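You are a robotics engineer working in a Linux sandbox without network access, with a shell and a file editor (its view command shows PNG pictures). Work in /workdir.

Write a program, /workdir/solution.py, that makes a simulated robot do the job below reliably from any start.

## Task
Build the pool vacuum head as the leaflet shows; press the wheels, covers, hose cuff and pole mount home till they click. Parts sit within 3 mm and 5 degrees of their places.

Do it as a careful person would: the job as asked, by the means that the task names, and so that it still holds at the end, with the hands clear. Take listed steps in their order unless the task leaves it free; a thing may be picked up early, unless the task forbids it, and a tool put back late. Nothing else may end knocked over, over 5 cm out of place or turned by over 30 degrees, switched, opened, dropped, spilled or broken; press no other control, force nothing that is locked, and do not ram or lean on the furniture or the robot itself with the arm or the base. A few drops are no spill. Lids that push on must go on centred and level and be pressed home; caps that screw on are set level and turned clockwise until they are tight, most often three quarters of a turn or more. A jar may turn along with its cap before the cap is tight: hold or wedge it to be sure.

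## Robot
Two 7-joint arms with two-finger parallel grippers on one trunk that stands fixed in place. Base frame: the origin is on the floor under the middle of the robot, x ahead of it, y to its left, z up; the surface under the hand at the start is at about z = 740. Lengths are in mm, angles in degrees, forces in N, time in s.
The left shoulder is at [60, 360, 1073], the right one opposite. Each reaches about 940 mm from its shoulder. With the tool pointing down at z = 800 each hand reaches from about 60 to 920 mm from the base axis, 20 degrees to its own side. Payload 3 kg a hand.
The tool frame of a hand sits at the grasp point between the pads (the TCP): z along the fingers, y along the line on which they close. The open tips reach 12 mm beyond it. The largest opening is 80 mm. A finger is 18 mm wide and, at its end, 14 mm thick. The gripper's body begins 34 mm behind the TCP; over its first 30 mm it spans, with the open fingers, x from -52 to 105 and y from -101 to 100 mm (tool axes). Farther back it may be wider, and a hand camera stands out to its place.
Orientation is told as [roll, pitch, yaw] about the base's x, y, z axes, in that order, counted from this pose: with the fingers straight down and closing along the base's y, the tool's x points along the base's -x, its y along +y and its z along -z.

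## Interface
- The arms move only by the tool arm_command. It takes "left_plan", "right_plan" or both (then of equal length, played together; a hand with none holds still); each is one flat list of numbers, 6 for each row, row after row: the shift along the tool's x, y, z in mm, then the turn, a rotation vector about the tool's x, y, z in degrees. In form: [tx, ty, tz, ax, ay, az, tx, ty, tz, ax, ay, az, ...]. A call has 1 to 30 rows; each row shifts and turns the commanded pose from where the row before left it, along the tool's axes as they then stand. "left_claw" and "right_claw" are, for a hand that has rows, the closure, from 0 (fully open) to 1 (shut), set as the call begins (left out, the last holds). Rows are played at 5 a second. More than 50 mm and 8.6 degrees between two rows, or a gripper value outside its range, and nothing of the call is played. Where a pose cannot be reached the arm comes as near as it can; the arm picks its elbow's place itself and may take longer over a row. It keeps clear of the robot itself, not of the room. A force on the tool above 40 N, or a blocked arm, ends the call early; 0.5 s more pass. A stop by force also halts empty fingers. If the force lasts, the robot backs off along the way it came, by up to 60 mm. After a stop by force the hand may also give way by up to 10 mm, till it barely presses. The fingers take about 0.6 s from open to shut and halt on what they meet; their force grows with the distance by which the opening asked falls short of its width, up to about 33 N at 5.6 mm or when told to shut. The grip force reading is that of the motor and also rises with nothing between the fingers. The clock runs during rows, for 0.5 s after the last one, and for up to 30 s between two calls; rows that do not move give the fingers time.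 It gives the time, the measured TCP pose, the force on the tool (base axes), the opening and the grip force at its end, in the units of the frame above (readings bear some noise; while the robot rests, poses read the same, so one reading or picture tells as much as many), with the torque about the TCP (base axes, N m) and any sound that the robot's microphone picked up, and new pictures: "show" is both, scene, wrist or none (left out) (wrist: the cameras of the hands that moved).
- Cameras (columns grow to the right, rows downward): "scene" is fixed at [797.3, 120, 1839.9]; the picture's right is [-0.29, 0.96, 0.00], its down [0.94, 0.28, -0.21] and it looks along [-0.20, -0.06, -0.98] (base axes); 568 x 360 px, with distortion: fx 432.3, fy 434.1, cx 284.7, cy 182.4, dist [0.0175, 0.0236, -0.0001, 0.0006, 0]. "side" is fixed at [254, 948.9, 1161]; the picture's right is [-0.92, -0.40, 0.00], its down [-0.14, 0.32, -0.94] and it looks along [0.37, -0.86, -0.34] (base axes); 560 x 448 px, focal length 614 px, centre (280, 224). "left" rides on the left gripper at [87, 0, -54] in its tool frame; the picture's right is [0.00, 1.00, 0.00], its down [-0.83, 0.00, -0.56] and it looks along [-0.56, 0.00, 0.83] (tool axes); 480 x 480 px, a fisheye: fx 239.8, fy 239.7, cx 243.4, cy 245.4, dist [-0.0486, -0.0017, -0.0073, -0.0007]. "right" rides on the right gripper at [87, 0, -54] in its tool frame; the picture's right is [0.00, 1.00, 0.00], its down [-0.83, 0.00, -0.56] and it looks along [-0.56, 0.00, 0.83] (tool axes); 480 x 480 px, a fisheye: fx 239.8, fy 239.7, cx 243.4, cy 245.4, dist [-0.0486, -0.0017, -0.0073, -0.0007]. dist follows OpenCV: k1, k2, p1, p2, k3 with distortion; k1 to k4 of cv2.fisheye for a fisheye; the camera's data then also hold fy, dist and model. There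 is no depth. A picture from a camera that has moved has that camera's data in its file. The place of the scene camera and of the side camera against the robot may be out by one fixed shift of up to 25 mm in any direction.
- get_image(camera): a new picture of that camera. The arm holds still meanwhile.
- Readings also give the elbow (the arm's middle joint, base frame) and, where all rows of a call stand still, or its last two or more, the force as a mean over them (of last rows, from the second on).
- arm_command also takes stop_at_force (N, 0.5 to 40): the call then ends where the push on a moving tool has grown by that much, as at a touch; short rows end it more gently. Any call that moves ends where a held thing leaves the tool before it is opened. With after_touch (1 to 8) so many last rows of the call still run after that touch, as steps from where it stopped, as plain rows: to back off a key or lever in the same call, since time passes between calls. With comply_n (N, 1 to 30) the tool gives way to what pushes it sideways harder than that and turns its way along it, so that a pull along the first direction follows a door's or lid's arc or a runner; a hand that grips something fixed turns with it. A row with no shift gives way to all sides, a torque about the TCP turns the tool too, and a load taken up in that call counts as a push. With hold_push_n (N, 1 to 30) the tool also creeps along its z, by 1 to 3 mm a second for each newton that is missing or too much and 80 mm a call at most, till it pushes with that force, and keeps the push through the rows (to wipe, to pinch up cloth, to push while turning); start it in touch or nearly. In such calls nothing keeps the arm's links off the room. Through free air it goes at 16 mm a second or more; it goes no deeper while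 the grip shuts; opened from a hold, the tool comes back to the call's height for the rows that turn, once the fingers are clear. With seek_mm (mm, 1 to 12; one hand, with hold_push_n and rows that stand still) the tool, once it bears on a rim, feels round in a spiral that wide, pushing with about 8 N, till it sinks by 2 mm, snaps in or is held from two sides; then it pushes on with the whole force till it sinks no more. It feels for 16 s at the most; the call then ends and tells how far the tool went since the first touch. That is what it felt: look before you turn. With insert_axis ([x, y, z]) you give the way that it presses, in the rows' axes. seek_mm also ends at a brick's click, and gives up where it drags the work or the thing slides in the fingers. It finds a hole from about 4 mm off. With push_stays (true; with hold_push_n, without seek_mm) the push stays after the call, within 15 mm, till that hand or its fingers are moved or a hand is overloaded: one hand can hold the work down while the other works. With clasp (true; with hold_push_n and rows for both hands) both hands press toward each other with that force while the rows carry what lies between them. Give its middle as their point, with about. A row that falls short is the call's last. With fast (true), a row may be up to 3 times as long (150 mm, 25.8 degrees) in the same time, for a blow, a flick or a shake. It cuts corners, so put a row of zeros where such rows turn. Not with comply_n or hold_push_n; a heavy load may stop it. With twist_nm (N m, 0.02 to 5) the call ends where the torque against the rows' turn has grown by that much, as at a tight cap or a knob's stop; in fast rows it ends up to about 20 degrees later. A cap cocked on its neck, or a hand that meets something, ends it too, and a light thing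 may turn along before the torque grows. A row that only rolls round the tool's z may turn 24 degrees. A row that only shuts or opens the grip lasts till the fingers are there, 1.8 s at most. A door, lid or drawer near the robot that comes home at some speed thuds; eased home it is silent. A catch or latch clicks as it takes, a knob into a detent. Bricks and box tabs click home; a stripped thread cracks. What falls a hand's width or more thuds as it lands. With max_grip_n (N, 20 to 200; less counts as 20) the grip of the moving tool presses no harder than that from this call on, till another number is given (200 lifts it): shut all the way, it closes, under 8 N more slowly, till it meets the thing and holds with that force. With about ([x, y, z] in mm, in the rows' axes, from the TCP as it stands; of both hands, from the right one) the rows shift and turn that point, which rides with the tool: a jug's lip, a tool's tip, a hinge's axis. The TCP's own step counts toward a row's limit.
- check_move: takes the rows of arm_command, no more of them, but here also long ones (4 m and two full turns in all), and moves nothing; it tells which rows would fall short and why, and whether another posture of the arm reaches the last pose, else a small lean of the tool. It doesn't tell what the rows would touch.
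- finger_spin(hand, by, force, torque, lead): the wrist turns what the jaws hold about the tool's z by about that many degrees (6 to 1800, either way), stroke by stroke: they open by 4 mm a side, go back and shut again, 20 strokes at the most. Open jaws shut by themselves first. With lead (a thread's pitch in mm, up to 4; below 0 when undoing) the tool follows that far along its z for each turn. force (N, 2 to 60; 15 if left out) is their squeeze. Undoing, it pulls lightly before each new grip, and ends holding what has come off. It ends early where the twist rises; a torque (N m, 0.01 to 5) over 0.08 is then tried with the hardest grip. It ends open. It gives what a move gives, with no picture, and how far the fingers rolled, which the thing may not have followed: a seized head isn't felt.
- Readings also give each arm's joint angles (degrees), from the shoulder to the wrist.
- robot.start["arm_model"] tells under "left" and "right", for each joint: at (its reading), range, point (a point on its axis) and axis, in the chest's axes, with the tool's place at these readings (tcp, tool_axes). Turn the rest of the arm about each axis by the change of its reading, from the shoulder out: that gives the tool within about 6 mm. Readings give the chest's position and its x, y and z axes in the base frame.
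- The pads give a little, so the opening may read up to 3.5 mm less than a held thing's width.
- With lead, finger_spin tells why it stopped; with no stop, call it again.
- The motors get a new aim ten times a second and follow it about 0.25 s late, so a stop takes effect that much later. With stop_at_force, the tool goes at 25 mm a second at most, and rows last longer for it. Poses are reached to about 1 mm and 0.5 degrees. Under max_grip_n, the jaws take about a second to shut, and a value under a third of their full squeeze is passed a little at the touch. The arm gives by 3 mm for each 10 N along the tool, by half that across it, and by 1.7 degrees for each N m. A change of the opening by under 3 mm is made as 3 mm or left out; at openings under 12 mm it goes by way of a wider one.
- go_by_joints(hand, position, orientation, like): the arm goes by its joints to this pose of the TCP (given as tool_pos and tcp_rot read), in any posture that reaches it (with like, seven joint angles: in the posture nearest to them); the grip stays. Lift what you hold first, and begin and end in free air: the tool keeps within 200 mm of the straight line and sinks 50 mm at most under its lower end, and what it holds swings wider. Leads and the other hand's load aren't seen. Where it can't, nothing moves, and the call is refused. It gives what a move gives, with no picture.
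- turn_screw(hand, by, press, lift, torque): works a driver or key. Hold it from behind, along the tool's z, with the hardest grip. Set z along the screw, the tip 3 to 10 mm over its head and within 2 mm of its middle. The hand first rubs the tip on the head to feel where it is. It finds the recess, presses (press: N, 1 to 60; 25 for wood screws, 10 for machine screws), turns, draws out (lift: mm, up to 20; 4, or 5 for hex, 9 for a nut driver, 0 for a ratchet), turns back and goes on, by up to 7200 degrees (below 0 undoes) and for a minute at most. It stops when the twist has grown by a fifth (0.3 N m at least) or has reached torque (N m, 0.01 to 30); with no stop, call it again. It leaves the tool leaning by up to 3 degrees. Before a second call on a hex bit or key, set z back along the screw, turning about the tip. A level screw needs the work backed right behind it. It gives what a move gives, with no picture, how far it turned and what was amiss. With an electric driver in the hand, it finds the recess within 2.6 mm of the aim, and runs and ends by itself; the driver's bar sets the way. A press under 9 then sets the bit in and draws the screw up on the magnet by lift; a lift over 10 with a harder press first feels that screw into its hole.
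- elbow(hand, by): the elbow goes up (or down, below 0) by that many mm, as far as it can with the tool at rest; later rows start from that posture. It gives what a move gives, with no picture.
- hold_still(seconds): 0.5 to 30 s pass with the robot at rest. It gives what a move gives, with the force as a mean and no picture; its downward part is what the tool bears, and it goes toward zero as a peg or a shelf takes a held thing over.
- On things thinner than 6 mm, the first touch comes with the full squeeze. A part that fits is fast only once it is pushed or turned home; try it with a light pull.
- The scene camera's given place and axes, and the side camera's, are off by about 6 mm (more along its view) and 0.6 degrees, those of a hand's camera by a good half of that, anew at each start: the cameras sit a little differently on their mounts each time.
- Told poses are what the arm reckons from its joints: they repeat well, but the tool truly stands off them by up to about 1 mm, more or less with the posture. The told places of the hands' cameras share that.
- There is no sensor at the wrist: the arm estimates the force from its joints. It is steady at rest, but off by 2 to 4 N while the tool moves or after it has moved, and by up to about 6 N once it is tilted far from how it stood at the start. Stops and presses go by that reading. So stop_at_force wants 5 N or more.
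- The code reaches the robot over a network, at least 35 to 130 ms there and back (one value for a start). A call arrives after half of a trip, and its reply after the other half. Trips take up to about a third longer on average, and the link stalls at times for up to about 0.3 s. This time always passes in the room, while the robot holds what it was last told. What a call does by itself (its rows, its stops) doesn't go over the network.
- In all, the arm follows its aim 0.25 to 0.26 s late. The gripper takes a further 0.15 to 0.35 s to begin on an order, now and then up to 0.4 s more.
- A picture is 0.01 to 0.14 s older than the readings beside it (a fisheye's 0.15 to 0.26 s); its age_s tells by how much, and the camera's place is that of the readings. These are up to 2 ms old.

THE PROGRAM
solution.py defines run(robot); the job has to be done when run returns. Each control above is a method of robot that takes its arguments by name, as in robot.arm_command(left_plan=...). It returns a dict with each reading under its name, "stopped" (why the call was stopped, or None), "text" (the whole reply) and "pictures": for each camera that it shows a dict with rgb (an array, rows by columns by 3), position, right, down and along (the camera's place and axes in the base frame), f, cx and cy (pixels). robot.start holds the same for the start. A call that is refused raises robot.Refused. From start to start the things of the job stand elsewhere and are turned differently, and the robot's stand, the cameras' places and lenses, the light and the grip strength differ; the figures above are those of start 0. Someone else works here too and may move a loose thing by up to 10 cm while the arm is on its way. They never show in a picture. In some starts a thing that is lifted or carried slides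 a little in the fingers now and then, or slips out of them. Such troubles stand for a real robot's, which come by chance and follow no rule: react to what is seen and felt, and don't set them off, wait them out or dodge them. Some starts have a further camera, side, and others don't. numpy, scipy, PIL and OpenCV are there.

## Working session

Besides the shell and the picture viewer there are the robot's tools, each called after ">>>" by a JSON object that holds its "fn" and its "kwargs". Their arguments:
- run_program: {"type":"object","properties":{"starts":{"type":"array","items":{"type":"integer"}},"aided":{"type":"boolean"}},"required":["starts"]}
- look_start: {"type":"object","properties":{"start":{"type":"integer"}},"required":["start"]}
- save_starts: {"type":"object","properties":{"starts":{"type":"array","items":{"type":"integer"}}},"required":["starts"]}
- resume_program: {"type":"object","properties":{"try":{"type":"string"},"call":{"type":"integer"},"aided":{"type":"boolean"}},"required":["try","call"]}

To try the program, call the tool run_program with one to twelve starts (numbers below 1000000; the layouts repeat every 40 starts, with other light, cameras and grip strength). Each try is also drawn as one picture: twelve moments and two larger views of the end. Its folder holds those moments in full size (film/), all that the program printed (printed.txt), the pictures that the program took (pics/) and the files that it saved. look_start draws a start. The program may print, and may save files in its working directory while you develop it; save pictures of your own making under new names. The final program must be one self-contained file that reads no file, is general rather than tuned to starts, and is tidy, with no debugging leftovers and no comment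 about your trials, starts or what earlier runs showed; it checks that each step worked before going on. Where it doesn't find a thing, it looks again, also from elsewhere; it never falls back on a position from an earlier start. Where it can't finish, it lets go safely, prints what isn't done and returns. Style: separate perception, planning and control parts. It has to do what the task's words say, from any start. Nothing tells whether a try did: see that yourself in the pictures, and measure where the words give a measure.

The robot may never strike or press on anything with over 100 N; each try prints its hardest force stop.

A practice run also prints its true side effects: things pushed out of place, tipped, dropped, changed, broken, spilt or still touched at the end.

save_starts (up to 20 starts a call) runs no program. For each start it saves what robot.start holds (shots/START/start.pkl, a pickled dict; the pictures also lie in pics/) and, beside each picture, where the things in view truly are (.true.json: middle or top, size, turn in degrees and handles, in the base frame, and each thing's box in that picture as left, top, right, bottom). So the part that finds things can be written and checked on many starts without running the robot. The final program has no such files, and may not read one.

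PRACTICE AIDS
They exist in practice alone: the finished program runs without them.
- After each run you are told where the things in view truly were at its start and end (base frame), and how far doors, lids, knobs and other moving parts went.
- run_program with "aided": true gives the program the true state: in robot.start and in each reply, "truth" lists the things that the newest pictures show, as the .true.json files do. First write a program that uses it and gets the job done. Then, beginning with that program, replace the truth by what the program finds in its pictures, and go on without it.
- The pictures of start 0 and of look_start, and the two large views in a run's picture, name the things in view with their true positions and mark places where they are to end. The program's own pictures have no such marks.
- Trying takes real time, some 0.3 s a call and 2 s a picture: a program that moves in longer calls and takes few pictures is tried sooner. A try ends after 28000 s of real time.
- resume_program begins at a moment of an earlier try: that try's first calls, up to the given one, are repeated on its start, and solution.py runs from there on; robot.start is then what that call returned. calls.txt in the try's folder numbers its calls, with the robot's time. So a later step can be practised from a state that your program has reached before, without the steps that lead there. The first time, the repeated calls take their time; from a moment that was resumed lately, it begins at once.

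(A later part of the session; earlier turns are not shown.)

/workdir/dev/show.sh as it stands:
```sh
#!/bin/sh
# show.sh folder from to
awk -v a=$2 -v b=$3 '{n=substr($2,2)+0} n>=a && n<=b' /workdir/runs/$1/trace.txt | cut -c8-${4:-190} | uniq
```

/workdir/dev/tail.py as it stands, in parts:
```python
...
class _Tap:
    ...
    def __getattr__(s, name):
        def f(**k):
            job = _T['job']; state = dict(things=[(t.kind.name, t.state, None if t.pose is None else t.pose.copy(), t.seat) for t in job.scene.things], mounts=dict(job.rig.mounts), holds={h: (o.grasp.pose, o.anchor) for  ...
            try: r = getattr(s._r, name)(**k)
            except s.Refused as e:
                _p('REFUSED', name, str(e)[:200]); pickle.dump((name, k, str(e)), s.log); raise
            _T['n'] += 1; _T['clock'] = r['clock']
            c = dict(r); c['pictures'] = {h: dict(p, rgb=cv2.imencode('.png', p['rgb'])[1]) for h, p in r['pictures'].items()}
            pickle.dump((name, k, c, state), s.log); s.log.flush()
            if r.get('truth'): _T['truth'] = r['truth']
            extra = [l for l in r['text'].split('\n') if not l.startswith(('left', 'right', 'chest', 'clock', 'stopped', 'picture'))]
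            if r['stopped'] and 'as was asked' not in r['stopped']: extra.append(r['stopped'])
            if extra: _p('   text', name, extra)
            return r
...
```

```bash
cd /workdir/dev; sed -i "s/'stopped', 'picture'))\]/'stopped', 'picture', 'stops so far'))]/" tail.py; ./show.sh 027_start160 195 760 150 | grep "find\|SETBACK\|closed\|SETDOWN" | head -90
```

```text
#200    closed left 470.5 209.3 759.2  w 18 lean 0 gap 17.5 off 0.0 -0.0 0.4 0.0 -0.2 -0.0
#201 SETBACK the weight slipped out of the fingers
#205    find weight 1 thorough ['weight 469 216 748 up -0.0 0.0 1.0 q0.76']
#213    closed left 468.4 215.5 760.4  w 18 lean 0 gap 17.5 off 0.2 -0.0 -1.0 -0.0 -0.1 -0.0
#216 SETBACK CHAOS drop of weight
#220    find weight 1 thorough ['weight 781 184 766 up 1.0 0.0 0.0 q0.65']
#228    closed left 780.5 182.5 776.7 ROUGH w 61 lean 2 gap 61.5 off -0.1 -0.2 -0.0 -0.0 -0.2 0.2
#229 SETDOWN left
#230 SETBACK the weight slipped out of the fingers
#235    find weight 1 thorough []
#237    find weight 1 thorough []
#263    find weight 6  ['weight 567 -139 748 up -0.0 0.0 1.0 q0.82', 'weight 540 108 748 up -0.0 -0.0 1.0 q0.82', 'weight 791 -93 748 up -0.0 0
#263    find weight 1 thorough []
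#263 SETBACK a weight is nowhere to be seen
#272    closed left 540.0 108.0 760.9  w 18 lean 1 gap 17.5 off 0.4 -0.0 -0.6 -0.0 -0.1 0.0
#275 SETBACK CHAOS drop of weight
#280    find weight 2 thorough []
#282    find weight 2 thorough []
#308    find weight 6  ['weight 566 -139 749 up 0.0 0.0 1.0 q0.82', 'weight 791 -93 748 up -0.0 0.0 1.0 q0.79', 'pole mount 777 366 754 up 0.0 
#308    find weight 2 thorough ['weight 719 223 764 up -1.0 -0.1 0.1 q0.67', 'weight 720 224 778 up 1.0 -0.1 0.1 q0.36']
#317    closed left 718.0 223.6 778.0 ROUGH w 61 lean 14 gap 62.2 off 0.7 -0.2 0.6 -0.1 0.3 0.2
#318 SETDOWN left
#330    find weight 1 thorough ['weight 481 0 749 up -0.0 0.0 1.0 q0.78']
#334    find weight 1  []
#334 SETBACK the weight is no longer where it was
#339    find weight 1 thorough []
#341    find weight 1 thorough []
#366    find weight 6  ['weight 566 -140 748 up -0.0 0.0 1.0 q0.81', 'weight 791 -93 748 up -0.0 0.0 1.0 q0.80', 'weight 480 0 748 up -0.0 -0.0
#366    find weight 1 thorough []
#366 SETBACK a weight is nowhere to be seen
#375    closed left 480.3 -0.2 760.4  w 18 lean 0 gap 17.5 off 0.0 0.0 -0.9 -0.0 -0.0 -0.0
#395    find weight 1 thorough []
#397    find weight 1 thorough []
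#422    find weight 5  ['weight 566 -140 748 up -0.0 0.0 1.0 q0.81', 'weight 791 -93 748 up -0.0 0.0 1.0 q0.79', 'pole mount 778 366 754 up 0.0
#422    find weight 1 thorough []
#422 SETBACK a weight is nowhere to be seen
#430    closed right 566.7 -139.0 758.9  w 18 lean 0 gap 17.5 off 0.2 0.0 0.5 -0.0 0.0 0.0
#433 SETBACK CHAOS drop of weight
#438    find weight 2 thorough ['weight 680 59 766 up 0.9 -0.1 0.4 q0.55']
#442    find weight 1 thorough []
#444    find weight 1 thorough []
#469    find weight 4  ['weight 791 -93 748 up -0.0 0.0 1.0 q0.79', 'pole mount 777 366 755 up 0.0 1.0 0.0 q0.68', 'hose cuff 703 533 761 up 1.
#469    find weight 1 thorough []
#469 SETBACK a weight is nowhere to be seen
#477    closed right 680.3 59.0 775.3 ROUGH w 62 lean 5 gap 61.2 off 0.4 -0.4 0.1 -0.1 -0.2 0.1
#478 SETDOWN right
#489    find weight 2 thorough ['weight 481 -6 750 up 0.1 0.0 1.0 q0.63']
#493    find weight 1 thorough []
#495    find weight 1 thorough []
#520    find weight 5  ['weight 791 -93 748 up -0.0 0.0 1.0 q0.79', 'weight 481 -5 749 up -0.0 0.0 1.0 q0.70', 'pole mount 777 366 755 up 0.0 1
#520    find weight 1 thorough []
#520 SETBACK a weight is nowhere to be seen
#529    closed left 485.3 -6.2 755.9  w 18 lean 3 gap 15.8 off 0.2 11.4 11.5 90.0 -0.1 -0.1
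#540    closed right 537.4 114.9 882.4  w 60 lean 85 gap 59.8 off -0.2 0.0 0.1 0.0 0.2 -0.0
#546 SETBACK the weight slipped out of the fingers
#551    find weight 2 thorough ['weight 612 -28 748 up -0.2 -0.0 1.0 q0.70']
#551 SETBACK a weight is gone
#559    closed right 612.7 -27.8 758.3  w 60 lean 7 gap 59.8 off -0.4 -0.0 0.1 -0.0 -0.0 0.0
#570    closed left 539.8 10.7 880.5  w 18 lean 84 gap 15.5 off -0.2 -11.5 11.5 -90.0 0.0 -0.0
#584    closed right 538.2 110.5 878.6  w 60 lean 88 gap 59.8 off 0.0 -0.0 -0.1 -0.0 -0.1 0.0
#598    closed left 619.9 -113.3 850.2  w 18 lean 54 gap 17.5 off 0.4 0.0 -0.1 -0.0 0.1 0.0
#618 SETBACK a weight is gone
#627    closed right 790.9 -92.5 756.0  w 60 lean 2 gap 59.8 off -0.2 0.0 0.3 -0.0 -0.0 0.0
#638    closed left 542.6 11.7 875.9  w 18 lean 100 gap 17.8 off 0.3 0.0 -0.8 0.0 -0.1 -0.0
#644 SETBACK CHAOS drop of weight
#648    find weight 2 thorough ['weight 651 34 760 up 1.0 0.0 0.0 q0.67']
#648 SETBACK a weight is gone
#657    closed right 650.2 35.4 771.0 ROUGH w 60 lean 3 gap 59.5 off -0.7 0.1 -0.6 -0.0 -0.1 -0.1
#658 SETDOWN right
#669    find weight 2 thorough ['weight 481 -0 749 up -0.0 0.0 1.0 q0.74', 'weight 481 2 762 up 0.3 0.0 -1.0 q0.31']
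#677 SETBACK the fingers missed the weight
#686 SETBACK the fingers missed the weight
#690    find weight 1  []
#690 SETBACK the weight is no longer where it was
#695    find weight 1 thorough []
#697    find weight 1 thorough []
#722    find weight 4  ['weight 480 -0 749 up -0.0 0.0 1.0 q0.71', 'hose cuff 703 533 761 up 1.0 0.0 -0.1 q0.63', 'pole mount 777 366 754 up 0.
#722    find weight 1 thorough []
#722 SETBACK a weight is nowhere to be seen
#730    closed right 487.7 -14.3 758.8 ROUGH w 31 lean 19 gap 17.8 off 0.0 -0.4 0.4 0.0 -0.1 0.1
#731 SETDOWN right
#742    find weight 2 thorough ['weight 399 -53 749 up -0.0 0.0 1.0 q0.82', 'weight 399 -51 763 up 1.0 0.0 0.2 q0.31']
#745    find weight 1  []
#745 SETBACK the weight is no longer where it was
#750    find weight 1 thorough []
#752    find weight 1 thorough []
```

```bash
cd /workdir/dev; ls -la . src; cat build.sh; wc -l src/*.py; diff -r src /tmp/src_025 && echo same
```

```text
.:
total 41344
drwxr-xr-x 3 agent agent     4096 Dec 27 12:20 .
drwxr-xr-x 8 agent agent     4096 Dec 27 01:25 ..
-rw-r--r-- 1 agent agent     1716 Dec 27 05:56 bench.py
-rw-r--r-- 1 agent agent     1188 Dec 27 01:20 body.pkl
-rw-r--r-- 1 agent agent     1188 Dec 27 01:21 body2.pkl
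-rwxr-xr-x 1 agent agent      324 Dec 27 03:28 build.sh
-rw-r--r-- 1 agent agent     1482 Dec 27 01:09 cam.py
-rw-r--r-- 1 agent agent 42097071 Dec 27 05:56 cases.pkl
-rw-r--r-- 1 agent agent     1524 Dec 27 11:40 chaos.py
-rw-r--r-- 1 agent agent      944 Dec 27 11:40 chaos_old.py
-rw-r--r-- 1 agent agent      842 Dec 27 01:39 dev_survey.py
-rw-r--r-- 1 agent agent      421 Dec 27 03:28 ed.py
-rw-r--r-- 1 agent agent    27214 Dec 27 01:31 exp3.py
-rw-r--r-- 1 agent agent     1961 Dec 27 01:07 explib.py
-rw-r--r-- 1 agent agent     4300 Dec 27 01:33 fitdims.py
-rw-r--r-- 1 agent agent     4631 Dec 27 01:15 head.py
-rw-r--r-- 1 agent agent    22488 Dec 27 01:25 head2.py
-rw-r--r-- 1 agent agent      798 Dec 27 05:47 ins.py
-rw-r--r-- 1 agent agent     1976 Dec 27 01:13 kin0.py
-rw-r--r-- 1 agent agent     4423 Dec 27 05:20 lib.py
-rw-r--r-- 1 agent agent     1794 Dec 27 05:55 mkcases.py
-rw-r--r-- 1 agent agent     3030 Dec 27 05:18 mock.py
-rw-r--r-- 1 agent agent     3254 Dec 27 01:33 models0.py
-rw-r--r-- 1 agent agent      567 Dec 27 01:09 mont.py
-rw-r--r-- 1 agent agent      723 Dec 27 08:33 only.py
-rw-r--r-- 1 agent agent     2607 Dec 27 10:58 pathtest.py
-rw-r--r-- 1 agent agent      638 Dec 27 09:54 poptest.py
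-rw-r--r-- 1 agent agent     2895 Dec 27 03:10 refine_body.py
-rwxr-xr-x 1 agent agent      456 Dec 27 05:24 rep.sh
-rw-r--r-- 1 agent agent     1506 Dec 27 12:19 rep2.py
-rw-r--r-- 1 agent agent     1226 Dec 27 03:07 replay.py
-rwxr-xr-x 1 agent agent      143 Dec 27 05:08 show.sh
drwxr-xr-x 2 agent agent     4096 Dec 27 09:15 src
-rw-r--r-- 1 agent agent      887 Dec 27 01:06 summ.py
-rw-r--r-- 1 agent agent      729 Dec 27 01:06 summ2.py
-rw-r--r-- 1 agent agent     1333 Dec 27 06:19 t.py
-rw-r--r-- 1 agent agent      624 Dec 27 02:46 t1.py
-rw-r--r-- 1 agent agent      157 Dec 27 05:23 t2.py
-rw-r--r-- 1 agent agent      414 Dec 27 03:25 t3.py
-rw-r--r-- 1 agent agent     2218 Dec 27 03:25 t4.py
-rw-r--r-- 1 agent agent      441 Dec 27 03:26 t5.py
-rw-r--r-- 1 agent agent      709 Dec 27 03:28 t6.py
-rw-r--r-- 1 agent agent     5378 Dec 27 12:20 tail.py
-rw-r--r-- 1 agent agent       59 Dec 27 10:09 verify.py

src:
total 128
drwxr-xr-x 2 agent agent  4096 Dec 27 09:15 .
drwxr-xr-x 3 agent agent  4096 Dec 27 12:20 ..
-rw-r--r-- 1 agent agent  7904 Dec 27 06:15 10_geometry.py
-rw-r--r-- 1 agent agent 10873 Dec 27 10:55 20_models.py
-rw-r--r-- 1 agent agent 11109 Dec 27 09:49 30_camera.py
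-rw-r--r-- 1 agent agent 24781 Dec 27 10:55 32_find.py
-rw-r--r-- 1 agent agent 25073 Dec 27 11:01 40_planning.py
-rw-r--r-- 1 agent agent 12578 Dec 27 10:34 50_control.py
-rw-r--r-- 1 agent agent 15537 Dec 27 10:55 60_job.py
#!/bin/sh
cd /workdir/dev; cat src/*.py > /tmp/final.py
if [ "$1" = final ]; then cp /tmp/final.py ../solution.py; elif [ "$1" = chaos ]; then cat /tmp/final.py tail.py chaos.py > ../solution.py; else cat /tmp/final.py tail.py > ../solution.py; fi
cd ..; python -c "import solution" && wc -l solution.py; rm -rf __pycache__
   193 src/10_geometry.py
   229 src/20_models.py
   212 src/30_camera.py
   466 src/32_find.py
   469 src/40_planning.py
   268 src/50_control.py
   309 src/60_job.py
  2146 total
same
```

```bash
cd /workdir/dev; cat src/60_job.py
```

```text
# ======================================================================================
# The job
# ======================================================================================

class Job:
    """Builds the vacuum head part by part, planning each step from how things stand."""

    SURVEY = [(350, 120), (530, 120), (730, 120), (730, 420), (530, 450), (350, 450)]
    MOST_STEPS = 30      # for one part
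    MOST_SEARCHES = 4    # of the whole bench, for one thing

    def __init__(self, robot):
        self.scene = Scene()
        self.rig = Rig(robot, self.scene)
        self.headings = itertools.count(0, 137)

    def build(self):
        scene = self.scene
        if self.persist(self.take_stock, lambda: scene.among("loose")[2:], 3):
            for count in range(sum(len(kind.seats) for kind in LEAFLET_ORDER)):
                if not self.persist(self.advance, lambda: len(scene.among("seated")) > count and not scene.unlatched(),
                                    self.MOST_STEPS):
                    return

    def persist(self, step, done, most):
        """Repeats a step, whatever sets it back, till the aim is reached; tells whether it was."""
        for _ in range(most):
            with noting_setbacks():
                step()
            if done():
                return True
        return False

    def advance(self):
        """Does the next step that brings the leaflet's next part nearer to its seat."""
        scene = self.scene
        if not self.rig.holds:
            if scene.body.state == "lost":
                self.look_for(scene.body)
            if scene.unlatched() and not scene.strays():
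                return self.press(scene.unlatched()[0])
            return self.take_next()
        (hand, hold), = self.rig.holds.items()
        planner = PartPlanner(self.rig.arms, scene, hold.thing)
        hold.tries -= 1
        if hold.tries >= 0 and scene.body.state != "lost" and not scene.unlatched():
            direct = planner.insertion(hand, hold.grasp)
            handover = planner.handover(hand, hold.grasp) if direct.cost > planner.HANDOVER else Choice()
            if direct.cost <= min(handover.cost, planner.DETOUR + 10):
                return self.insert(hand, direct)
            if handover.cost <= planner.DETOUR + 10:
                return self.hand_over(hand, handover, planner)
        return self.set_down(hand)

    def finish(self):
        """Lays down what is still held, clears the hands and says what is not done."""
        for hand in list(self.rig.holds):
            self.persist(lambda: self.set_down(hand), lambda: hand not in self.rig.holds, 3)
        for hand in OTHER:
            with noting_setbacks():
                self.rig.park(hand)
        missing = [f"{len(self.scene.free_seats(kind))} x {kind.name}"
                   for kind in LEAFLET_ORDER if self.scene.free_seats(kind)]
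        print("Not fitted: " + ", ".join(missing) + "." if missing else "The vacuum head is built.")

    # Looking

    def survey(self):
        """Views of the whole bench from above, for each hand."""
        views = {hand: [] for hand in OTHER}
        for hand in OTHER:
            for x, y in self.SURVEY:
                self.rig.travel(hand, shift(x, y if hand == "left" else -y, TABLE + 310) @ TOOL_DOWN)
                views[hand] += self.rig.look(hand)
        return views

    def view_of(self, target, height, heading, aside=87, hand=None):
        """A view of a place from above, with the nearer hand unless one is named."""
        hand = hand or ("left" if target[1] > 0 else "right")
        arm, obstacles = self.rig.arms[hand], Obstacles(self.scene.besides())
        tool = next(viewpoints(arm, self.rig.boxes(hand), obstacles, target, height, heading, aside), None)
        if tool is None:
            raise Setback(f"the {hand} hand can't look there")
        self.rig.travel(hand, tool)
        return self.rig.look(hand)[0]

    def take_stock(self):
        """Finds the body and the leaflet, calibrates both cameras on the body, then finds the rest."""
        scene, views = self.scene, self.survey()
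        scene.search(views["left"] + views["right"], families=("blue", "paper"))
        if scene.body.state == "lost":
            raise Setback("the body is not in sight")
        for hand in ("right", "left"):
            views[hand] += self.calibrate(hand, views[hand])
            for view in views[hand]:
                view.pose = view.told @ self.rig.mounts[hand]
        views = views["left"] + views["right"]
        scene.body.state = "lost"
        scene.search(views)
        scene.search(views, thorough=True)

    def calibrate(self, hand, far_views):
        """Finds a camera's mount from close views of the body, in which the body has to lie still."""
        body = self.scene.body
        for _ in range(3):
            views = [self.view_of(body.pose[:3, 3], 150, heading, 37, hand) for heading in (-95, 0, 95)]
            for used in (views + best_views(far_views, body.pose, 2), views):
                mount, misfit = camera_mount(used, body.pose)
                if misfit < 3:
                    self.rig.mounts[hand] = mount
                    return views
            body.state = "lost"
            self.look_for(body)
        raise Setback(f"the {hand} camera's views don't agree")

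    def look_for(self, thing):
        """Searches round a lost thing's last place from several sides, then the whole bench."""
        if thing.vain_searches == self.MOST_SEARCHES:
            raise Setback(f"a {thing.kind.name} is gone")
        views = []
        if thing.pose is not None:
            place = np.r_[np.clip(thing.pose[:2, 3], (300, -600), (850, 600)), TABLE]
            for height in (200, 150, 150):
                with suppress(Setback):
                    views.append(self.view_of(place, height, next(self.headings) % 240 - 120))
                    self.scene.review(views[-1])
                if len(views) > 1:
                    self.scene.search(views, around(place, 200), thorough=True)
                if thing.state != "lost":
                    return
        views += sum(self.survey().values(), [])
        for other in self.scene.among("loose"):
            if other.kind.family == thing.kind.family and other not in self.scene.strays():
                other.state = "lost"
        self.scene.search(views)
        self.scene.search(views, thorough=True)
        if thing.state == "lost":
            thing.vain_searches += 1
            raise Setback(f"a {thing.kind.name} is nowhere to be seen")

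    def inspect_weights(self):
        """The weights merely lie in their pockets, so they are looked at again before they are covered."""
        scene, views = self.scene, []
        doubtful = [thing for thing in scene.among("seated") if thing.kind is WEIGHT]
        for headings in ((45, -60), (-15, 100)):
            if not doubtful:
                return
            views += [self.view_of(scene.body.pose[:3, 3], 140, heading) for heading in headings]
            if not scene.follow(scene.body, views):
                raise Setback("the body is no longer where it was")
            doubtful = [thing for thing in doubtful
                        if scene.share_seen(thing, views) > 0.8 and not scene.sits(thing, views)]
        for thing in doubtful:
            thing.state = "lost"
        if doubtful:
            raise Setback("a weight is not in its pocket")

    # Steps

    def take_next(self):
        """Picks up the leaflet's next part, once all of its kind are found and the body is ready for it."""
        scene = self.scene
        kind = scene.next_kind()
        for thing in scene.among("lost"):
            if thing.kind is kind and thing.state == "lost":
                with noting_setbacks():
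                    self.look_for(thing)
        hiding = kind is COVER and any(thing.kind is COVER for thing in scene.strays())
        if kind is COVER and not hiding:
            self.inspect_weights()
        thing, choice = self.choose_part(kind)
        self.pick(thing, choice)
        if hiding:  # it is laid aside, so that the weights can be seen first
            self.rig.holds[choice.hand].tries = 0

    def choose_part(self, kind):
        """The part of a kind to take next, and how; one that has fallen on the body goes first."""
        scene = self.scene
        plans = {thing: PartPlanner(self.rig.arms, scene, thing).pick(thing.pose)
                 for thing in scene.among("loose") if thing.kind is kind}
        thing = min(plans, key=lambda one: plans[one].cost - 100 * (one in scene.strays()), default=None)
        if thing is None or plans[thing].cost == np.inf:
            for thing in plans:
                thing.state = "lost"
            raise Setback(f"no {kind.name} can be taken")
        return thing, plans[thing]

    def pick(self, thing, choice):
        """Comes down on a part, correcting the aim from two pictures on the way, grips and lifts it."""
        rig, scene, kind, planned = self.rig, self.scene, thing.kind, thing.pose
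        hand, grasp, tool, views = choice.hand, choice.grasp, choice.tool, []
        thing.state = "lost"  # till it is seen again, since it may be moved meanwhile
        with rig.approach(hand, gate_of(tool), tool):
            rig.set_jaws(hand, grasp.gap)
            for distance in (30, 0):
                views += rig.look(hand)
                if not (scene.follow(thing, views[-1:]) and scene.follow(thing, views, 2.0)):
                    scene.search(views[-1:], around(thing.pose[:3, 3], 150))
                    raise Setback(f"the {kind.name} is no longer where it was")
                scene.review(views[-1], but=thing)
                tool = kind.nearest_twin(thing.pose, planned) @ inv(planned) @ choice.tool
                if PartPlanner(rig.arms, scene, thing).take_cost(hand, tool, grasp, -1.0) == np.inf:
                    raise Setback(f"the way to the {kind.name} is not free")
                rig.reach(hand, backed(tool, distance), pace=15 if distance else 3, touch=7)
            self.close_on(hand, thing, thing.pose, grasp)
        rig.reach(hand, raised(rig.tool(hand), GATE), touch=20)

    def close_on(self, hand, thing, pose, grasp):
        """Shuts the fingers on a part seen at this pose; if they don't find its width, they open again."""
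        rig = self.rig
        rig.set_jaws(hand, 0)
        if not (0.5 * grasp.width if grasp.rough else grasp.width - 4.2) < rig.gap(hand) < grasp.width + 3:
            rig.set_jaws(hand, grasp.gap)
            raise Setback(f"the fingers missed the {thing.kind.name}")
        rig.holds[hand] = Hold.taken(thing, pose, rig.tool(hand), grasp, rig.gap(hand))
        thing.state = "held"

    def hand_over(self, giver, choice, planner):
        """Passes the part to the other hand in the air, which takes it by other faces."""
        rig, taker = self.rig, choice.hand
        hold, grasp = rig.holds[giver], Grasp(choice.tool, choice.grasp.width)
        place = planner.meeting_place(giver, hold.grasp, grasp)
        if place is None:
            hold.tries = 0
            raise Setback("there is no room for a handover")
        rig.travel(giver, place @ hold.grasp.pose)
        with rig.approach(taker, backed(place @ grasp.pose, GATE), place @ grasp.pose):
            rig.set_jaws(taker, grasp.gap)
            rig.see_hold(giver, rig.look(giver))
            if room_between(hold.grasp, grasp) < 1:
                raise Setback(f"the {hold.thing.kind.name} has slid in the fingers")
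            rig.reach(taker, backed(hold.thing.pose @ grasp.pose, 28), touch=7)
            seen = fit_edges(hold.thing.kind.mesh, hold.thing.pose, rig.look(giver, taker), [2.0] * 6, 10)
            pose = hold.thing.kind.nearest_twin(seen.pose, hold.thing.pose)
            rig.reach(taker, pose @ grasp.pose, pace=4, touch=7)
            self.close_on(taker, hold.thing, pose, grasp)
            rig.release(giver)
            rig.reach(giver, backed(rig.tool(giver), GATE))

    def set_down(self, hand):
        """Lays the held part on bare table. How it comes to rest there has to be seen anew."""
        rig, thing = self.rig, self.rig.holds[hand].thing
        choice = PartPlanner(rig.arms, self.scene, thing).set_down(hand, rig.holds[hand].grasp)
        if choice.cost == np.inf:
            raise Setback(f"there is no room to lay the {thing.kind.name} down")
        rig.travel(hand, raised(choice.tool, GATE), choice.tool)
        self.scene.review(rig.look(hand)[0])
        if PartPlanner(rig.arms, self.scene, thing).crowding(choice.tool @ inv(choice.grasp.pose)):
            raise Setback("something lies in the way")
        rig.glide(hand, raised(choice.tool, 12), touch=7)
        rig.glide(hand, raised(choice.tool, -12), pace=1.5, touch=6)
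        rig.release(hand)
        thing.state = "lost"
        rig.reach(hand, gate_of(rig.tool(hand)))

    def insert(self, hand, choice):
        """Brings the part over its seat, works it in, lets go and checks it."""
        rig, thing = self.rig, self.rig.holds[hand].thing
        with rig.approach(hand, raised(choice.tool, GATE), choice.tool):
            insertion = Insertion(rig, hand, choice.seat)
            insertion.line_up()
            if not (insertion.lean_in() if thing.kind.snug_corner else insertion.feel_in()):
                raise Setback(f"the {thing.kind.name} would not go in")
        rig.release(hand)
        thing.state, thing.seat = "seated", choice.seat
        thing.clicked, thing.unlatched = insertion.clicked, thing.kind.clicks and not insertion.clicked
        self.check_seated(hand, thing)

    def press(self, thing):
        """Presses a seated part home with the fingertips. One that has never clicked is then fitted anew."""
        rig, scene, clicks = self.rig, self.scene, self.rig.clicks
        choice = PartPlanner(rig.arms, scene, thing).press()
        if choice.cost < np.inf:
            hand, planned = choice.hand, scene.body.pose
            with rig.approach(hand, gate_of(choice.tool), choice.tool):
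                rig.set_jaws(hand, choice.grasp.gap)
                if not scene.follow(scene.body, rig.look(hand), 4.0):
                    raise Setback("the body is no longer where it was")
                tool = scene.body.pose @ inv(planned) @ choice.tool
                rig.reach(hand, tool, touch=7)
                for force in (28, 35):
                    rig.glide(hand, raised(tool, -28), pace=1.0, touch=force)
                    thing.clicked |= rig.clicks > clicks
                    if thing.clicked:
                        break
            rig.glide(hand, gate_of(tool), touch=20)
        thing.unlatched = False
        if not thing.clicked:
            thing.state = "lost"
            raise Setback(f"the {thing.kind.name} does not click")

    def check_seated(self, hand, thing):
        """Lifts the open hand off a part. It has to be there, and one without a catch be seen to lie deep."""
        rig, scene = self.rig, self.scene
        views = [] if thing.kind.clicks else rig.look(hand)
        rig.reach(hand, raised(rig.tool(hand), GATE))
        views += rig.look(hand)
        scene.follow(scene.body, views[-1:], 4.0)
        if scene.is_missing(thing, views[-1]) if thing.kind.clicks else not scene.sits(thing, views):
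            thing.state = "lost"
            raise Setback(f"the {thing.kind.name} is not in its seat")


def run(robot):
    job = Job(robot)
    job.build()
    job.finish()
```

```bash
cd /workdir/dev; cat src/32_find.py
```

```text
CREDIBLE = 0.3   # the least quality of a sighting that counts
UNUSUAL = 0.88   # the quality of a sighting in an unusual attitude is scaled by this


def around(place, half):
    """A square area of the bench: x from, to, y from, to."""
    return np.repeat(place[:2], 2) + half * np.array([-1, 1, -1, 1])


def colour_match(kind, pose, views):
    """How much of a thing's surface the views see, and how much of that has its colour.

    Faces that look sideways lie in the shade and count less.
    """
    points, normals = (values[:500] for values in kind.mesh.surface)
    seen, shown = [0.0], [0.0]
    lit = 0.3 + np.maximum(normals @ pose[2, :3], 0)
    for view in views:
        eye = apply(inv(pose), view.eye)
        facing = (unit(eye - points) * normals).sum(1)
        area = np.where(facing > 0.15, lit * facing * ~kind.mesh.hides(eye, points), 0)
        weight = area * view.sees(apply(pose, points)) / (area.sum() + 1e-9)
        seen.append(weight.sum())
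        shown.append(weight @ view.sample(view.colours[kind.colour], view.project(apply(pose, points))))
    return max(seen), sum(shown) / (sum(seen) + 1e-9)


def right_way_round(kind, pose, views):
    """1, or much less if a hollow thing shows the dark of its hollow where its top or a side wall should be."""
    if not kind.hollow:
        return 1.0
    half, worst = kind.mesh.corners.max(0), 1.0
    for normal, across in [(Z, X)] + [(side * X, Z) for side in (1, -1) if side * pose[2, 0] > 0.5]:
        rows = apply(pose, [[half * (normal + along * Y) + share * (half - 1.5) * across
                             for share in np.linspace(-1, 1, 5)] for along in np.linspace(-0.8, 0.8, 13)])
        shades = []
        for view in (view for view in views if unit(view.eye - pose[:3, 3]) @ pose[:3, :3] @ normal > 0.3):
            seen = view.sees(rows.reshape(-1, 3)).reshape(13, 5).all(1)
            red = view.sample(view.light, view.project(rows))[seen, :, 0]
            shades += list(red[:, 1:-1].min(1) / (red.max(1) + 1e-6))
        if len(shades) > 3:
            worst = min(worst, np.median(shades))
    return 0.2 + 0.8 * float(ramp(worst, 0.55, 0.8))


def best_views(views, pose, count=3):
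    """The views that see a place from nearest by and most nearly from above."""
    around = pose[:3, 3] + 25 * np.array([X, -X, Y, -Y, 0 * Z])
    worth = [view.sees(around).mean() * (view.eye - pose[:3, 3])[2] / ((view.eye - pose[:3, 3]) ** 2).sum()
             for view in views]
    return [views[i] for i in np.argsort(worth)[::-1][:count] if worth[i] > 0.4 * max(worth)]


def evidence(views, colour, grid):
    """How well the views bear out a colour at each point of a level grid, from -1 to 1."""
    total, weights = np.zeros(grid.shape[:2], np.float32), 1e-30
    for view in views:
        sight, ends = grid[1::3, 1::3] - view.eye, view.ground(grid[1::3, 1::3])
        weight = view.sees(ends.reshape(-1, 3)).reshape(ends.shape[:2]) * (sight[..., 2] / (sight ** 2).sum(2)) ** 4
        weight = cv2.resize(weight, grid.shape[1::-1], interpolation=cv2.INTER_NEAREST)
        total = total + weight * (2 * view.sample(view.colours[colour], view.project(grid)) - 1)
        weights = weights + weight
    return (total / weights).astype(np.float32)


def footprint(mesh, pose, pitch):
    """A filter that answers to the mesh's outline as seen from above."""
    half = int(mesh.radius / pitch) + 6
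    inside = np.zeros((2 * half + 1,) * 2, np.uint8)
    cv2.fillConvexPoly(inside, cv2.convexHull(
        np.rint(16 * (apply(pose, mesh.corners)[:, :2] / pitch + half)).astype(np.int32)), 1, shift=4)
    ring = ndimage.binary_dilation(inside, iterations=4) & (inside == 0)
    return (inside / inside.sum() - 0.5 * ring / ring.sum()).astype(np.float32)


def rough_poses(kind, views, area, rest, count):
    """Poses in one attitude where the kind's colour fills its footprint."""
    pitch = max(3.0, kind.mesh.radius / 45)
    margin = kind.mesh.radius * np.array([-1, 1, -1, 1])
    grid = plane_points(*np.add(area, margin), pitch) + rest[2, 3] * Z
    seen = evidence(views, kind.colour, grid)
    if kind.seats:  # a patch that may be much wider than any part is something else
        disc = cv2.getStructuringElement(cv2.MORPH_ELLIPSE, (25, 25))
        seen[cv2.morphologyEx(np.uint8(seen > -0.2), cv2.MORPH_OPEN, disc) > 0] = 0
    yaws = np.arange(0, 360, 10)
    scores = np.array([cv2.filter2D(seen, -1, footprint(kind.mesh, turn(Z, yaw) @ rest, pitch),
                                    borderType=cv2.BORDER_CONSTANT) for yaw in yaws])
    best, poses = scores.max(0), []
    peaks = np.argwhere((best == ndimage.maximum_filter(best, 11)) & (best > (0.25 if kind is BODY else 0.55)))
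    for row, column in sorted(peaks, key=lambda peak: -best[tuple(peak)])[:count]:
        here, tried = scores[:, row, column], []
        for index in np.argsort(-here):
            pose = shift(*grid[row, column, :2]) @ turn(Z, yaws[index]) @ rest
            if here[index] > here.max() - 0.15 and len(tried) < 8 and all(
                    gap_between(kind.nearest_twin(pose, other), other)[1] > 0.7 * np.degrees(
                        min(16 / kind.mesh.radius + 0.15, 0.45)) for other in tried):
                tried.append(pose)
        poses += tried
    return poses


def tumbled_poses(kind, views, place, count=8):
    """Poses near a place, in any attitude, whose silhouettes fill most of the kind's colour and least else."""
    grid = plane_points(*around(place, 210), 1.5) + TABLE * Z
    votes = [evidence([view], kind.colour, grid) for view in views]
    points, normals = (values[:150] for values in kind.mesh.surface)

    def scores(spins, places):
        total, spots, faces = 0, points @ spins.mT + places[:, None], normals @ spins.mT
        for view, vote in zip(views, votes):
            sight = spots - view.eye
            stretch = (TABLE - view.eye[2]) / sight[..., 2]
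            ends = view.eye[:2] + sight[..., :2] * stretch[..., None]
            area = np.maximum(-(faces * sight).sum(2), 0) * stretch ** 3 / np.linalg.norm(view.eye - place)
            total = total + (area * view.sample(vote, (ends - grid[0, 0, :2]) / 1.5)).sum(1)
        return total

    random, kept = np.random.default_rng(0), 30
    spins = Rotation.random(4000, random).as_matrix()
    places = place + random.normal(0, 4 + kind.mesh.radius / 6, (4000, 3))
    places[:, 2] = TABLE + random.uniform(0, 35, 4000) - (spins[:, 2] @ points.T).min(1)
    best = np.argsort(-scores(spins, places))[:kept]
    for scale in (1.0, 0.7, 0.5, 0.3, 0.2):
        steps = random.normal(0, scale, (kept * 40, 6)) * np.tile(np.linspace(0, 1, 40), kept)[:, None]
        spins = Rotation.from_rotvec(0.3 * steps[:, 3:]).as_matrix() @ spins[best].repeat(40, 0)
        places = places[best].repeat(40, 0) + 6 * steps[:, :3]
        score = scores(spins, places)
        best = 40 * np.arange(kept) + score.reshape(kept, 40).argmax(1)
    return [frame(places[i], spins[i, :, 0], spins[i, :, 2]) for i in best[np.argsort(-score[best])][:count]]


@dataclass
class Sighting:
    """A kind at a pose, and how well the pictures show it there, from 0 to 1."""
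    kind: Kind
    pose: np.ndarray
    quality: float

    def overlaps(self, other):
        for one, two in ((self, other), (other, self)):
            low, high = two.kind.mesh.corners.min(0), two.kind.mesh.corners.max(0)
            core = apply(inv(two.pose) @ one.pose, 0.7 * one.kind.mesh.surface[0])
            if ((core > low) & (core < high)).all(1).mean() > 0.3:
                return True
        return False

    def stands_out(self, views):
        """Whether a view shows some of its colour where the view's blockers don't account for it."""
        points = apply(self.pose, self.kind.mesh.surface[0][:200])
        return any(view.sees(view.ground(points)) @ view.sample(view.colours[self.kind.colour], view.project(points))
                   > 0.2 * len(points) for view in views)

    def can_lie_by(self, body):
        """Whether the part is on the bench, and would not reach well into it or into the body's plate."""
        corners = apply(inv(body.pose) @ self.pose, self.kind.mesh.corners)
        over_plate = (np.abs(corners[:, :2]) < (146, 76)).all(1)
        over_slot = (np.abs(np.abs(corners[:, :2]) - FORKS[-1]) < (12, 26)).all(1)
        on_bench = (self.pose[:2, 3] > BENCH[::2]).all() and (self.pose[:2, 3] < BENCH[1::2]).all()
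        return on_bench and (corners[:, 2] - PLATE * (over_plate & ~over_slot)).min() > -3.5


def sight(kind, pose, views, spread, reach):
    """Fits a kind near a pose and judges the fit by its edges and its colour."""
    fit = fit_edges(kind.mesh, pose, views, spread, reach)
    seen, shown = colour_match(kind, fit.pose, views)
    enough = 0.15 if kind is BODY else 0.5
    steepness = max((unit(view.eye - fit.pose[:3, 3])[2] for view in views), default=0)
    quality = fit.support * shown * min(1.0, seen / enough) * float(ramp(steepness, 0.3, 0.55))
    return Sighting(kind, kind.nearest_twin(fit.pose, pose), quality * right_way_round(kind, fit.pose, views))


def sight_lying(kind, pose, views, play):
    """Sights a thing that lies about this far from a pose, and settles it on the table if it fits."""
    nearest = min(np.linalg.norm(view.eye - pose[:3, 3]) for view in views)
    angle = np.degrees(play / kind.mesh.radius)
    tilt = 0.3 if len(kind.ups) == 1 else angle
    free = sight(kind, pose, views, [play, play, play / 2, tilt, tilt, 1.5 * angle], 4 + 400 * play / nearest)
    up = max((twin[:3, :3] @ up for twin in kind.turns for up in kind.ups), key=lambda up: up @ free.pose[2, :3])
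    if kind.is_round and abs(up[2]) < 0.99:
        up = np.r_[unit(free.pose[2, :2]) * np.hypot(*up[:2]), up[2]]
    rest = swing(free.pose[:3, :3] @ up, Z) @ free.pose
    rest[:3, 3] = *free.pose[:2, 3], TABLE - (kind.mesh.corners @ rest[2, :3]).min() * bool(kind.seats)
    if gap_between(rest, free.pose)[0] > 6 or gap_between(rest, free.pose)[1] > 10:
        return free
    level = min(0.5, 30 / kind.mesh.radius)
    settled = sight(kind, rest, views, [2, 2, 0.5, level, level, angle / 2], 4 + 400 / nearest)
    settled.quality *= 1.1
    return max(free, settled, key=lambda one: one.quality)


def attitudes(kind, thorough):
    """The resting poses over the table's origin in which a kind is looked for, the usual one first."""
    heights = (0, PLATE, 2 * PLATE) if thorough and kind.seats else (0,)
    return [raised(kind.resting(up), TABLE + height) for up in kind.ups for height in heights]


def look_alikes(kind, pose):
    """Poses that are easily mistaken for this one: turned about the thing's axes, rolled, or higher up."""
    length = np.eye(3)[np.ptp(kind.mesh.corners, axis=0).argmax()]
    turned = [pose @ turn(axis, angle) for axis in (X, Y, Z) for angle in (-15, 15, -45, 45, 90, 180)]
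    rolled = [raised(pose @ turn(length, angle), height) for angle in range(0, 360, 30) for height in (0, 7)]
    return turned + rolled * (not kind.is_round) + [raised(pose, height) for height in (-8, 0, 8, 16)]


def sight_past(known, kind, pose, views):
    """Sights a kind near a rough pose, past the known things. The body takes its seated parts along."""
    riders = [thing for thing in known if kind is BODY and thing.state == "seated"]
    one = Sighting(kind, pose, 0.0)
    for _ in range(2 if riders else 1):
        blockers = [Thing(thing.kind, one.pose @ thing.kind.seats[thing.seat]) if thing in riders else thing
                    for thing in known]
        if near := best_views([view.past(blockers) for view in views], one.pose):
            one = sight_lying(kind, one.pose, near, 5 + kind.mesh.radius / 30)
    return one


def leading(sightings, kind, count):
    """The best sightings of a kind that lie apart."""
    chosen = []
    for one in sorted(sightings, key=lambda one: -one.quality):
        if one.kind is kind and all(gap_between(one.pose, other.pose)[0] > 40 for other in chosen):
            chosen.append(one)
    return [one for one in chosen[:count] if one.quality > 0.05]


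def find(kinds, views, known, area, thorough):
    """Looks for one thing of each listed kind, all of one family, where no known thing is.

    The family's other kinds are tried too, so that none of them is taken for what is wanted.
    """
    family = kinds[0].family
    alike = [thing for thing in known
             if family == "paper" or thing.kind.family in (family, "paper") or thing.state == "held"]
    masked, open_views = ([view.past(things) for view in views] for things in (alike, known))
    body = next((thing for thing in known if thing.kind is BODY), None)
    sightings = []

    def try_poses(kind, poses, trust):
        for pose in poses:
            sightings.append(sight_past(known, kind, pose, views))
            sightings[-1].quality *= trust

    for kind in (kind for kind in KINDS if kind.family == family):
        for rank, rest in enumerate(attitudes(kind, thorough and kind in kinds)):
            try_poses(kind, rough_poses(kind, masked, area, rest, len(kinds) + 1),
                      (UNUSUAL if rank else 1.0) * (1.0 if kind in kinds else 0.8))
        for seat in kind.seats if body and kind in kinds else ():
            pose = body.pose @ raised(seat, 3.0 * kind.clicks)
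            seen, shown = colour_match(kind, pose, open_views)
            if seen > 0.3 and shown > 0.5:
                sightings.append(sight(kind, pose, best_views(open_views, pose), [1, 1, 2, 3, 3, 3], 6))
        if kind is BODY:  # its two ends look much the same
            try_poses(kind, [one.pose @ turn(Z, 180) for one in leading(sightings, kind, 1)], 1.0)
        if thorough and kind.seats and kind in kinds:
            for one in leading(sightings, kind, 2 + kinds.count(kind)):
                try_poses(kind, tumbled_poses(kind, best_views(masked, one.pose), one.pose[:3, 3]), UNUSUAL)
            for one in leading(sightings, kind, 1 + kinds.count(kind)):
                try_poses(kind, look_alikes(kind, one.pose), UNUSUAL)
    if body and kinds[0].seats:
        sightings = [one for one in sightings
                     if one.quality > CREDIBLE and one.stands_out(masked) and one.can_lie_by(body)]
    wanted, found = list(kinds), []
    for one in sorted(sightings, key=lambda one: -one.quality):
        if one.quality > CREDIBLE and not any(one.overlaps(other) for other in found + alike):
            if one.kind in wanted:
                wanted.remove(one.kind)
                found.append(one)
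            elif one.kind not in kinds:
                alike.append(one)
    return found


def camera_mount(views, body):
    """How a hand's camera truly sits against its told pose, from views of the body at rest.

    Returns the mount and the worst misfit of a view, in units of what a view may be out.
    """
    body, unknowns = frame((*body[:2, 3], TABLE), body[:3, 0], Z), np.zeros(9)
    prior = np.array([4, 4, 6, 0.4, 0.4, 0.4, 20, 20, 5])

    def model(values):
        return step_pose(values[:6]), shift(*values[6:8]) @ body @ turn(Z, values[8])

    def misfits(values):
        mount, pose = model(values)
        seen = [told @ mount @ relative for told, relative, _ in samples]
        return np.concatenate([values / prior] + [
            weight @ np.r_[(one - pose)[:3, 3], pose_step(one @ inv(pose))[3:]]
            for one, (_, _, weight) in zip(seen, samples)])

    for play, reach in ((7.0, 16), (3.0, 6)):
        mount, pose = model(unknowns)
        samples, spread = [], play * np.array([1, 1, 1, 0.15, 0.15, 0.2])
        for view in views:
            view.pose = view.told @ mount
            fit = fit_edges(BODY.mesh, pose, [view], spread, reach)
            if fit.support > 0.35 and fit.count > 100:
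                wobble = 0.3 + np.linalg.norm(view.eye - pose[:3, 3]) / 700
                noise = inv(fit.information + np.diag(spread ** -2)) + np.diag([wobble] * 3 + [0.1] * 3) ** 2
                samples.append((view.told, inv(view.pose) @ fit.pose, np.linalg.cholesky(inv(noise)).T))
        if len(samples) < max(3, len(views) - 3):
            return np.eye(4), np.inf
        unknowns = least_squares(misfits, unknowns, loss="soft_l1", f_scale=2).x
    return model(unknowns)[0], np.abs(misfits(unknowns)[9:]).max()


@dataclass
class Hold:
    """A part in a hand: its grasp as last seen, and as the pads took it or it last slid to."""
    thing: Thing
    grasp: Grasp
    anchor: np.ndarray
    tries: int = 3   # how often more the part is taken onward in this grasp before it is laid down

    SLIDES = [(0, 0, 0), (7, 0, 0), (-7, 0, 0), (0, 7, 0), (0, -7, 0), (0, 0, 14), (0, 0, -14),
              (14, 0, 0), (-14, 0, 0), (0, -14, 0), (0, 0, 30), (0, 0, -30)]  # x, z and pitch

    @classmethod
    def taken(cls, thing, pose, tool, grasp, gap):
        """The hold on a part that lay at this pose when the fingers shut on it."""
        if grasp.rough:
            return cls(thing, Grasp(inv(pose) @ tool, gap, rough=True), inv(pose) @ tool, tries=0)
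        if thing.kind is WEIGHT and grasp.width < 20 and (gap < 16.6) != (grasp.width < 17):
            grasp = Grasp(turn(Y, 90) @ grasp.pose, 34 - grasp.width)  # it lay on its other face
            pose = pose @ turn(Y, -90)
        hold = cls(thing, grasp, grasp.pose)
        hold.anchor = hold.squared(inv(thing.kind.nearest_twin(pose, tool @ inv(grasp.pose))) @ tool)
        hold.grasp = Grasp(hold.anchor, grasp.width)
        return hold

    def squared(self, grip):
        """The pads centre and square a part; only its place in their plane is left to chance."""
        closing = self.anchor[:3, 1]
        if self.thing.kind is POLE_MOUNT:
            closing = unit(grip[:3, 1] * [1, 1, 0])
        square = swing(grip[:3, 1], closing) @ grip
        square[:3, 3] = grip[:3, 3] - closing * (closing @ grip[:3, 3])
        return square

    def see(self, tool, views, height=None):
        """Fits the part in the fingers and tells whether it is there; height is its felt z, if any."""
        kind, pose = self.thing.kind, tool @ inv(self.anchor)
        twist = np.r_[0, 0, 0, np.abs(self.anchor[2, :3])] * (kind is POLE_MOUNT)
        firm = 2.5 * twist + [0.6, 0.4, 0.6, 0.25, 0.7, 0.25]
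        loose = 5 * twist + [4, 0.4, 4, 0.25, 7, 0.25]
        if height is not None:
            pose, firm[[0, 2, 4]] = raised(pose, height - pose[2, 3]), (2.0, 0.3, 1.5)
        best = fit_edges(kind.mesh, pose, views, firm, 5, tool)
        stayed = best.support
        for x, z, pitch in self.SLIDES:
            slid = Fit(tool @ shift(x, 0, z) @ turn(Y, pitch) @ inv(self.anchor))
            for spread, reach in ((loose, 22), (np.minimum(loose, 2), 6)):
                slid = fit_edges(kind.mesh, tool @ inv(self.squared(inv(slid.pose) @ tool)), views, spread, reach, tool)
            if slid.support > max(stayed + 0.07, best.support):
                best = slid
            if best.support == stayed > 0.46 or best.support > 0.7:
                break
        self.grasp = Grasp(inv(kind.nearest_twin(best.pose, pose)) @ tool, self.grasp.width)
        self.thing.pose = tool @ inv(self.grasp.pose)
        if best.support > stayed or height is not None or kind is POLE_MOUNT:
            self.anchor = self.squared(self.grasp.pose)
        return best.support * right_way_round(kind, self.thing.pose, views) > 0.3


class Scene:
    """What is known of all the things on the table."""

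    def __init__(self):
        parts = [Thing(kind) for kind in LEAFLET_ORDER for _ in kind.seats]
        self.body, self.leaflet = Thing(BODY), Thing(LEAFLET)
        self.things = [self.body, self.leaflet, Thing(HOLDER)] + parts

    def among(self, *states):
        return [thing for thing in self.things if thing.state in states]

    def besides(self, thing=None):
        """All that stands on the table but this thing, as far as its place is known."""
        return [other for other in self.among("loose", "seated", "lost")
                if other is not thing and other.pose is not None]

    def free_seats(self, kind):
        taken = [thing.seat for thing in self.among("seated") if thing.kind is kind]
        return [seat for seat in range(len(kind.seats)) if seat not in taken]

    def unlatched(self):
        return [thing for thing in self.among("seated") if thing.unlatched]

    def note_pop(self, place):
        """A catch was heard to let go: it may be that of any fitted part near this place."""
        for thing in self.among("seated"):
            distance = np.linalg.norm(apply(thing.pose, thing.kind.mesh.surface[0]) - place, axis=1).min()
            thing.unlatched |= thing.kind.clicks and distance < 70

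    def next_kind(self):
        """What the leaflet fits next."""
        return next(kind for kind in LEAFLET_ORDER if self.free_seats(kind))

    def strays(self):
        """The loose parts that lie on the body."""
        return [thing for thing in self.among("loose") if thing.kind.seats
                and (np.abs((inv(self.body.pose) @ thing.pose)[:2, 3]) < (160, 90)).all()]

    def place(self, thing, pose):
        """Notes where a thing lies. What sits on the body goes with it, and it is never taken to turn round."""
        if thing is self.body and self.among("seated") and pose[:3, 0] @ thing.pose[:3, 0] < 0:
            pose = pose @ turn(Z, 180)
        thing.pose, thing.state, thing.vain_searches = pose, "loose", 0
        for part in self.among("seated"):
            part.pose = self.body.pose @ part.kind.seats[part.seat]

    def views_of(self, thing, views):
        others = [other for other in self.among("loose", "seated", "held") if other is not thing]
        return [view.past(others) for view in views]

    def follow(self, thing, views, play=3.0):
        """Fits a thing anew near its known pose; it counts as lost if the views don't show it there."""
        one = sight_lying(thing.kind, thing.pose, self.views_of(thing, views), play)
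        twins = [other for other in self.among("seated") if other.kind is thing.kind]
        if one.quality > CREDIBLE and not any(one.overlaps(twin) for twin in twins):
            self.place(thing, one.pose)
        else:
            thing.state = "lost"
        return thing.state == "loose"

    def sits(self, thing, views):
        """Whether the views, taken from different heights, show a part in its seat and not on top of it."""
        seat = self.body.pose @ thing.kind.seats[thing.seat]
        one = sight(thing.kind, seat, self.views_of(thing, views), [1.5, 1.5, 2.5, 3, 3, 2], 8)
        x, y, z = (one.pose - seat)[:3, 3]
        return one.quality > CREDIBLE and np.hypot(x, y) < 5 and z < 2 and gap_between(seat, one.pose)[1] < 15

    def share_seen(self, thing, views):
        return colour_match(thing.kind, thing.pose, self.views_of(thing, views))[0]

    def is_missing(self, thing, view):
        """Whether a thing's place is in plain sight and has little of its colour."""
        near = np.linalg.norm(view.eye - thing.pose[:3, 3]) < 280 + thing.kind.mesh.radius
        seen, shown = colour_match(thing.kind, thing.pose, self.views_of(thing, [view]))
        return near and seen > 0.7 and shown < 0.3

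    def review(self, view, but=None):
        """Follows the body, and what has left its place, in a view taken for another end."""
        body, followed = self.body, [self.body.state != "lost"]
        plain = unit(view.eye - body.pose[:3, 3])[2] > 0.55 and self.share_seen(body, [view]) > 0.35
        for thing in self.among("loose"):
            if thing is not but and (self.is_missing(thing, view) or thing is body and plain):
                followed.append(self.follow(thing, [view], 4.0))
        if not all(followed):
            self.search([view], around(view.eye, 220))

    def search(self, views, area=BENCH, thorough=False, families=("blue", "paper", "brown", "yellow", "plain")):
        """Looks for lost things, family by family, the large ones first."""
        area = np.clip(area, np.repeat(BENCH[::2], 2), np.repeat(BENCH[1::2], 2))
        for family in families:
            lost = [thing for thing in self.among("lost") if thing.kind.family == family]
            if lost:
                known = self.among("loose", "seated", "held")
                for one in find([thing.kind for thing in lost], views, known, area, thorough):
                    self.place(self.claimant(one), one.pose)

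    def claimant(self, sighting):
        """The lost thing that a sighting is taken for: of its kind, the one last seen nearest to it."""
        return min((thing for thing in self.among("lost") if thing.kind is sighting.kind),
                   key=lambda thing: np.inf if thing.pose is None else gap_between(thing.pose, sighting.pose)[0])
```

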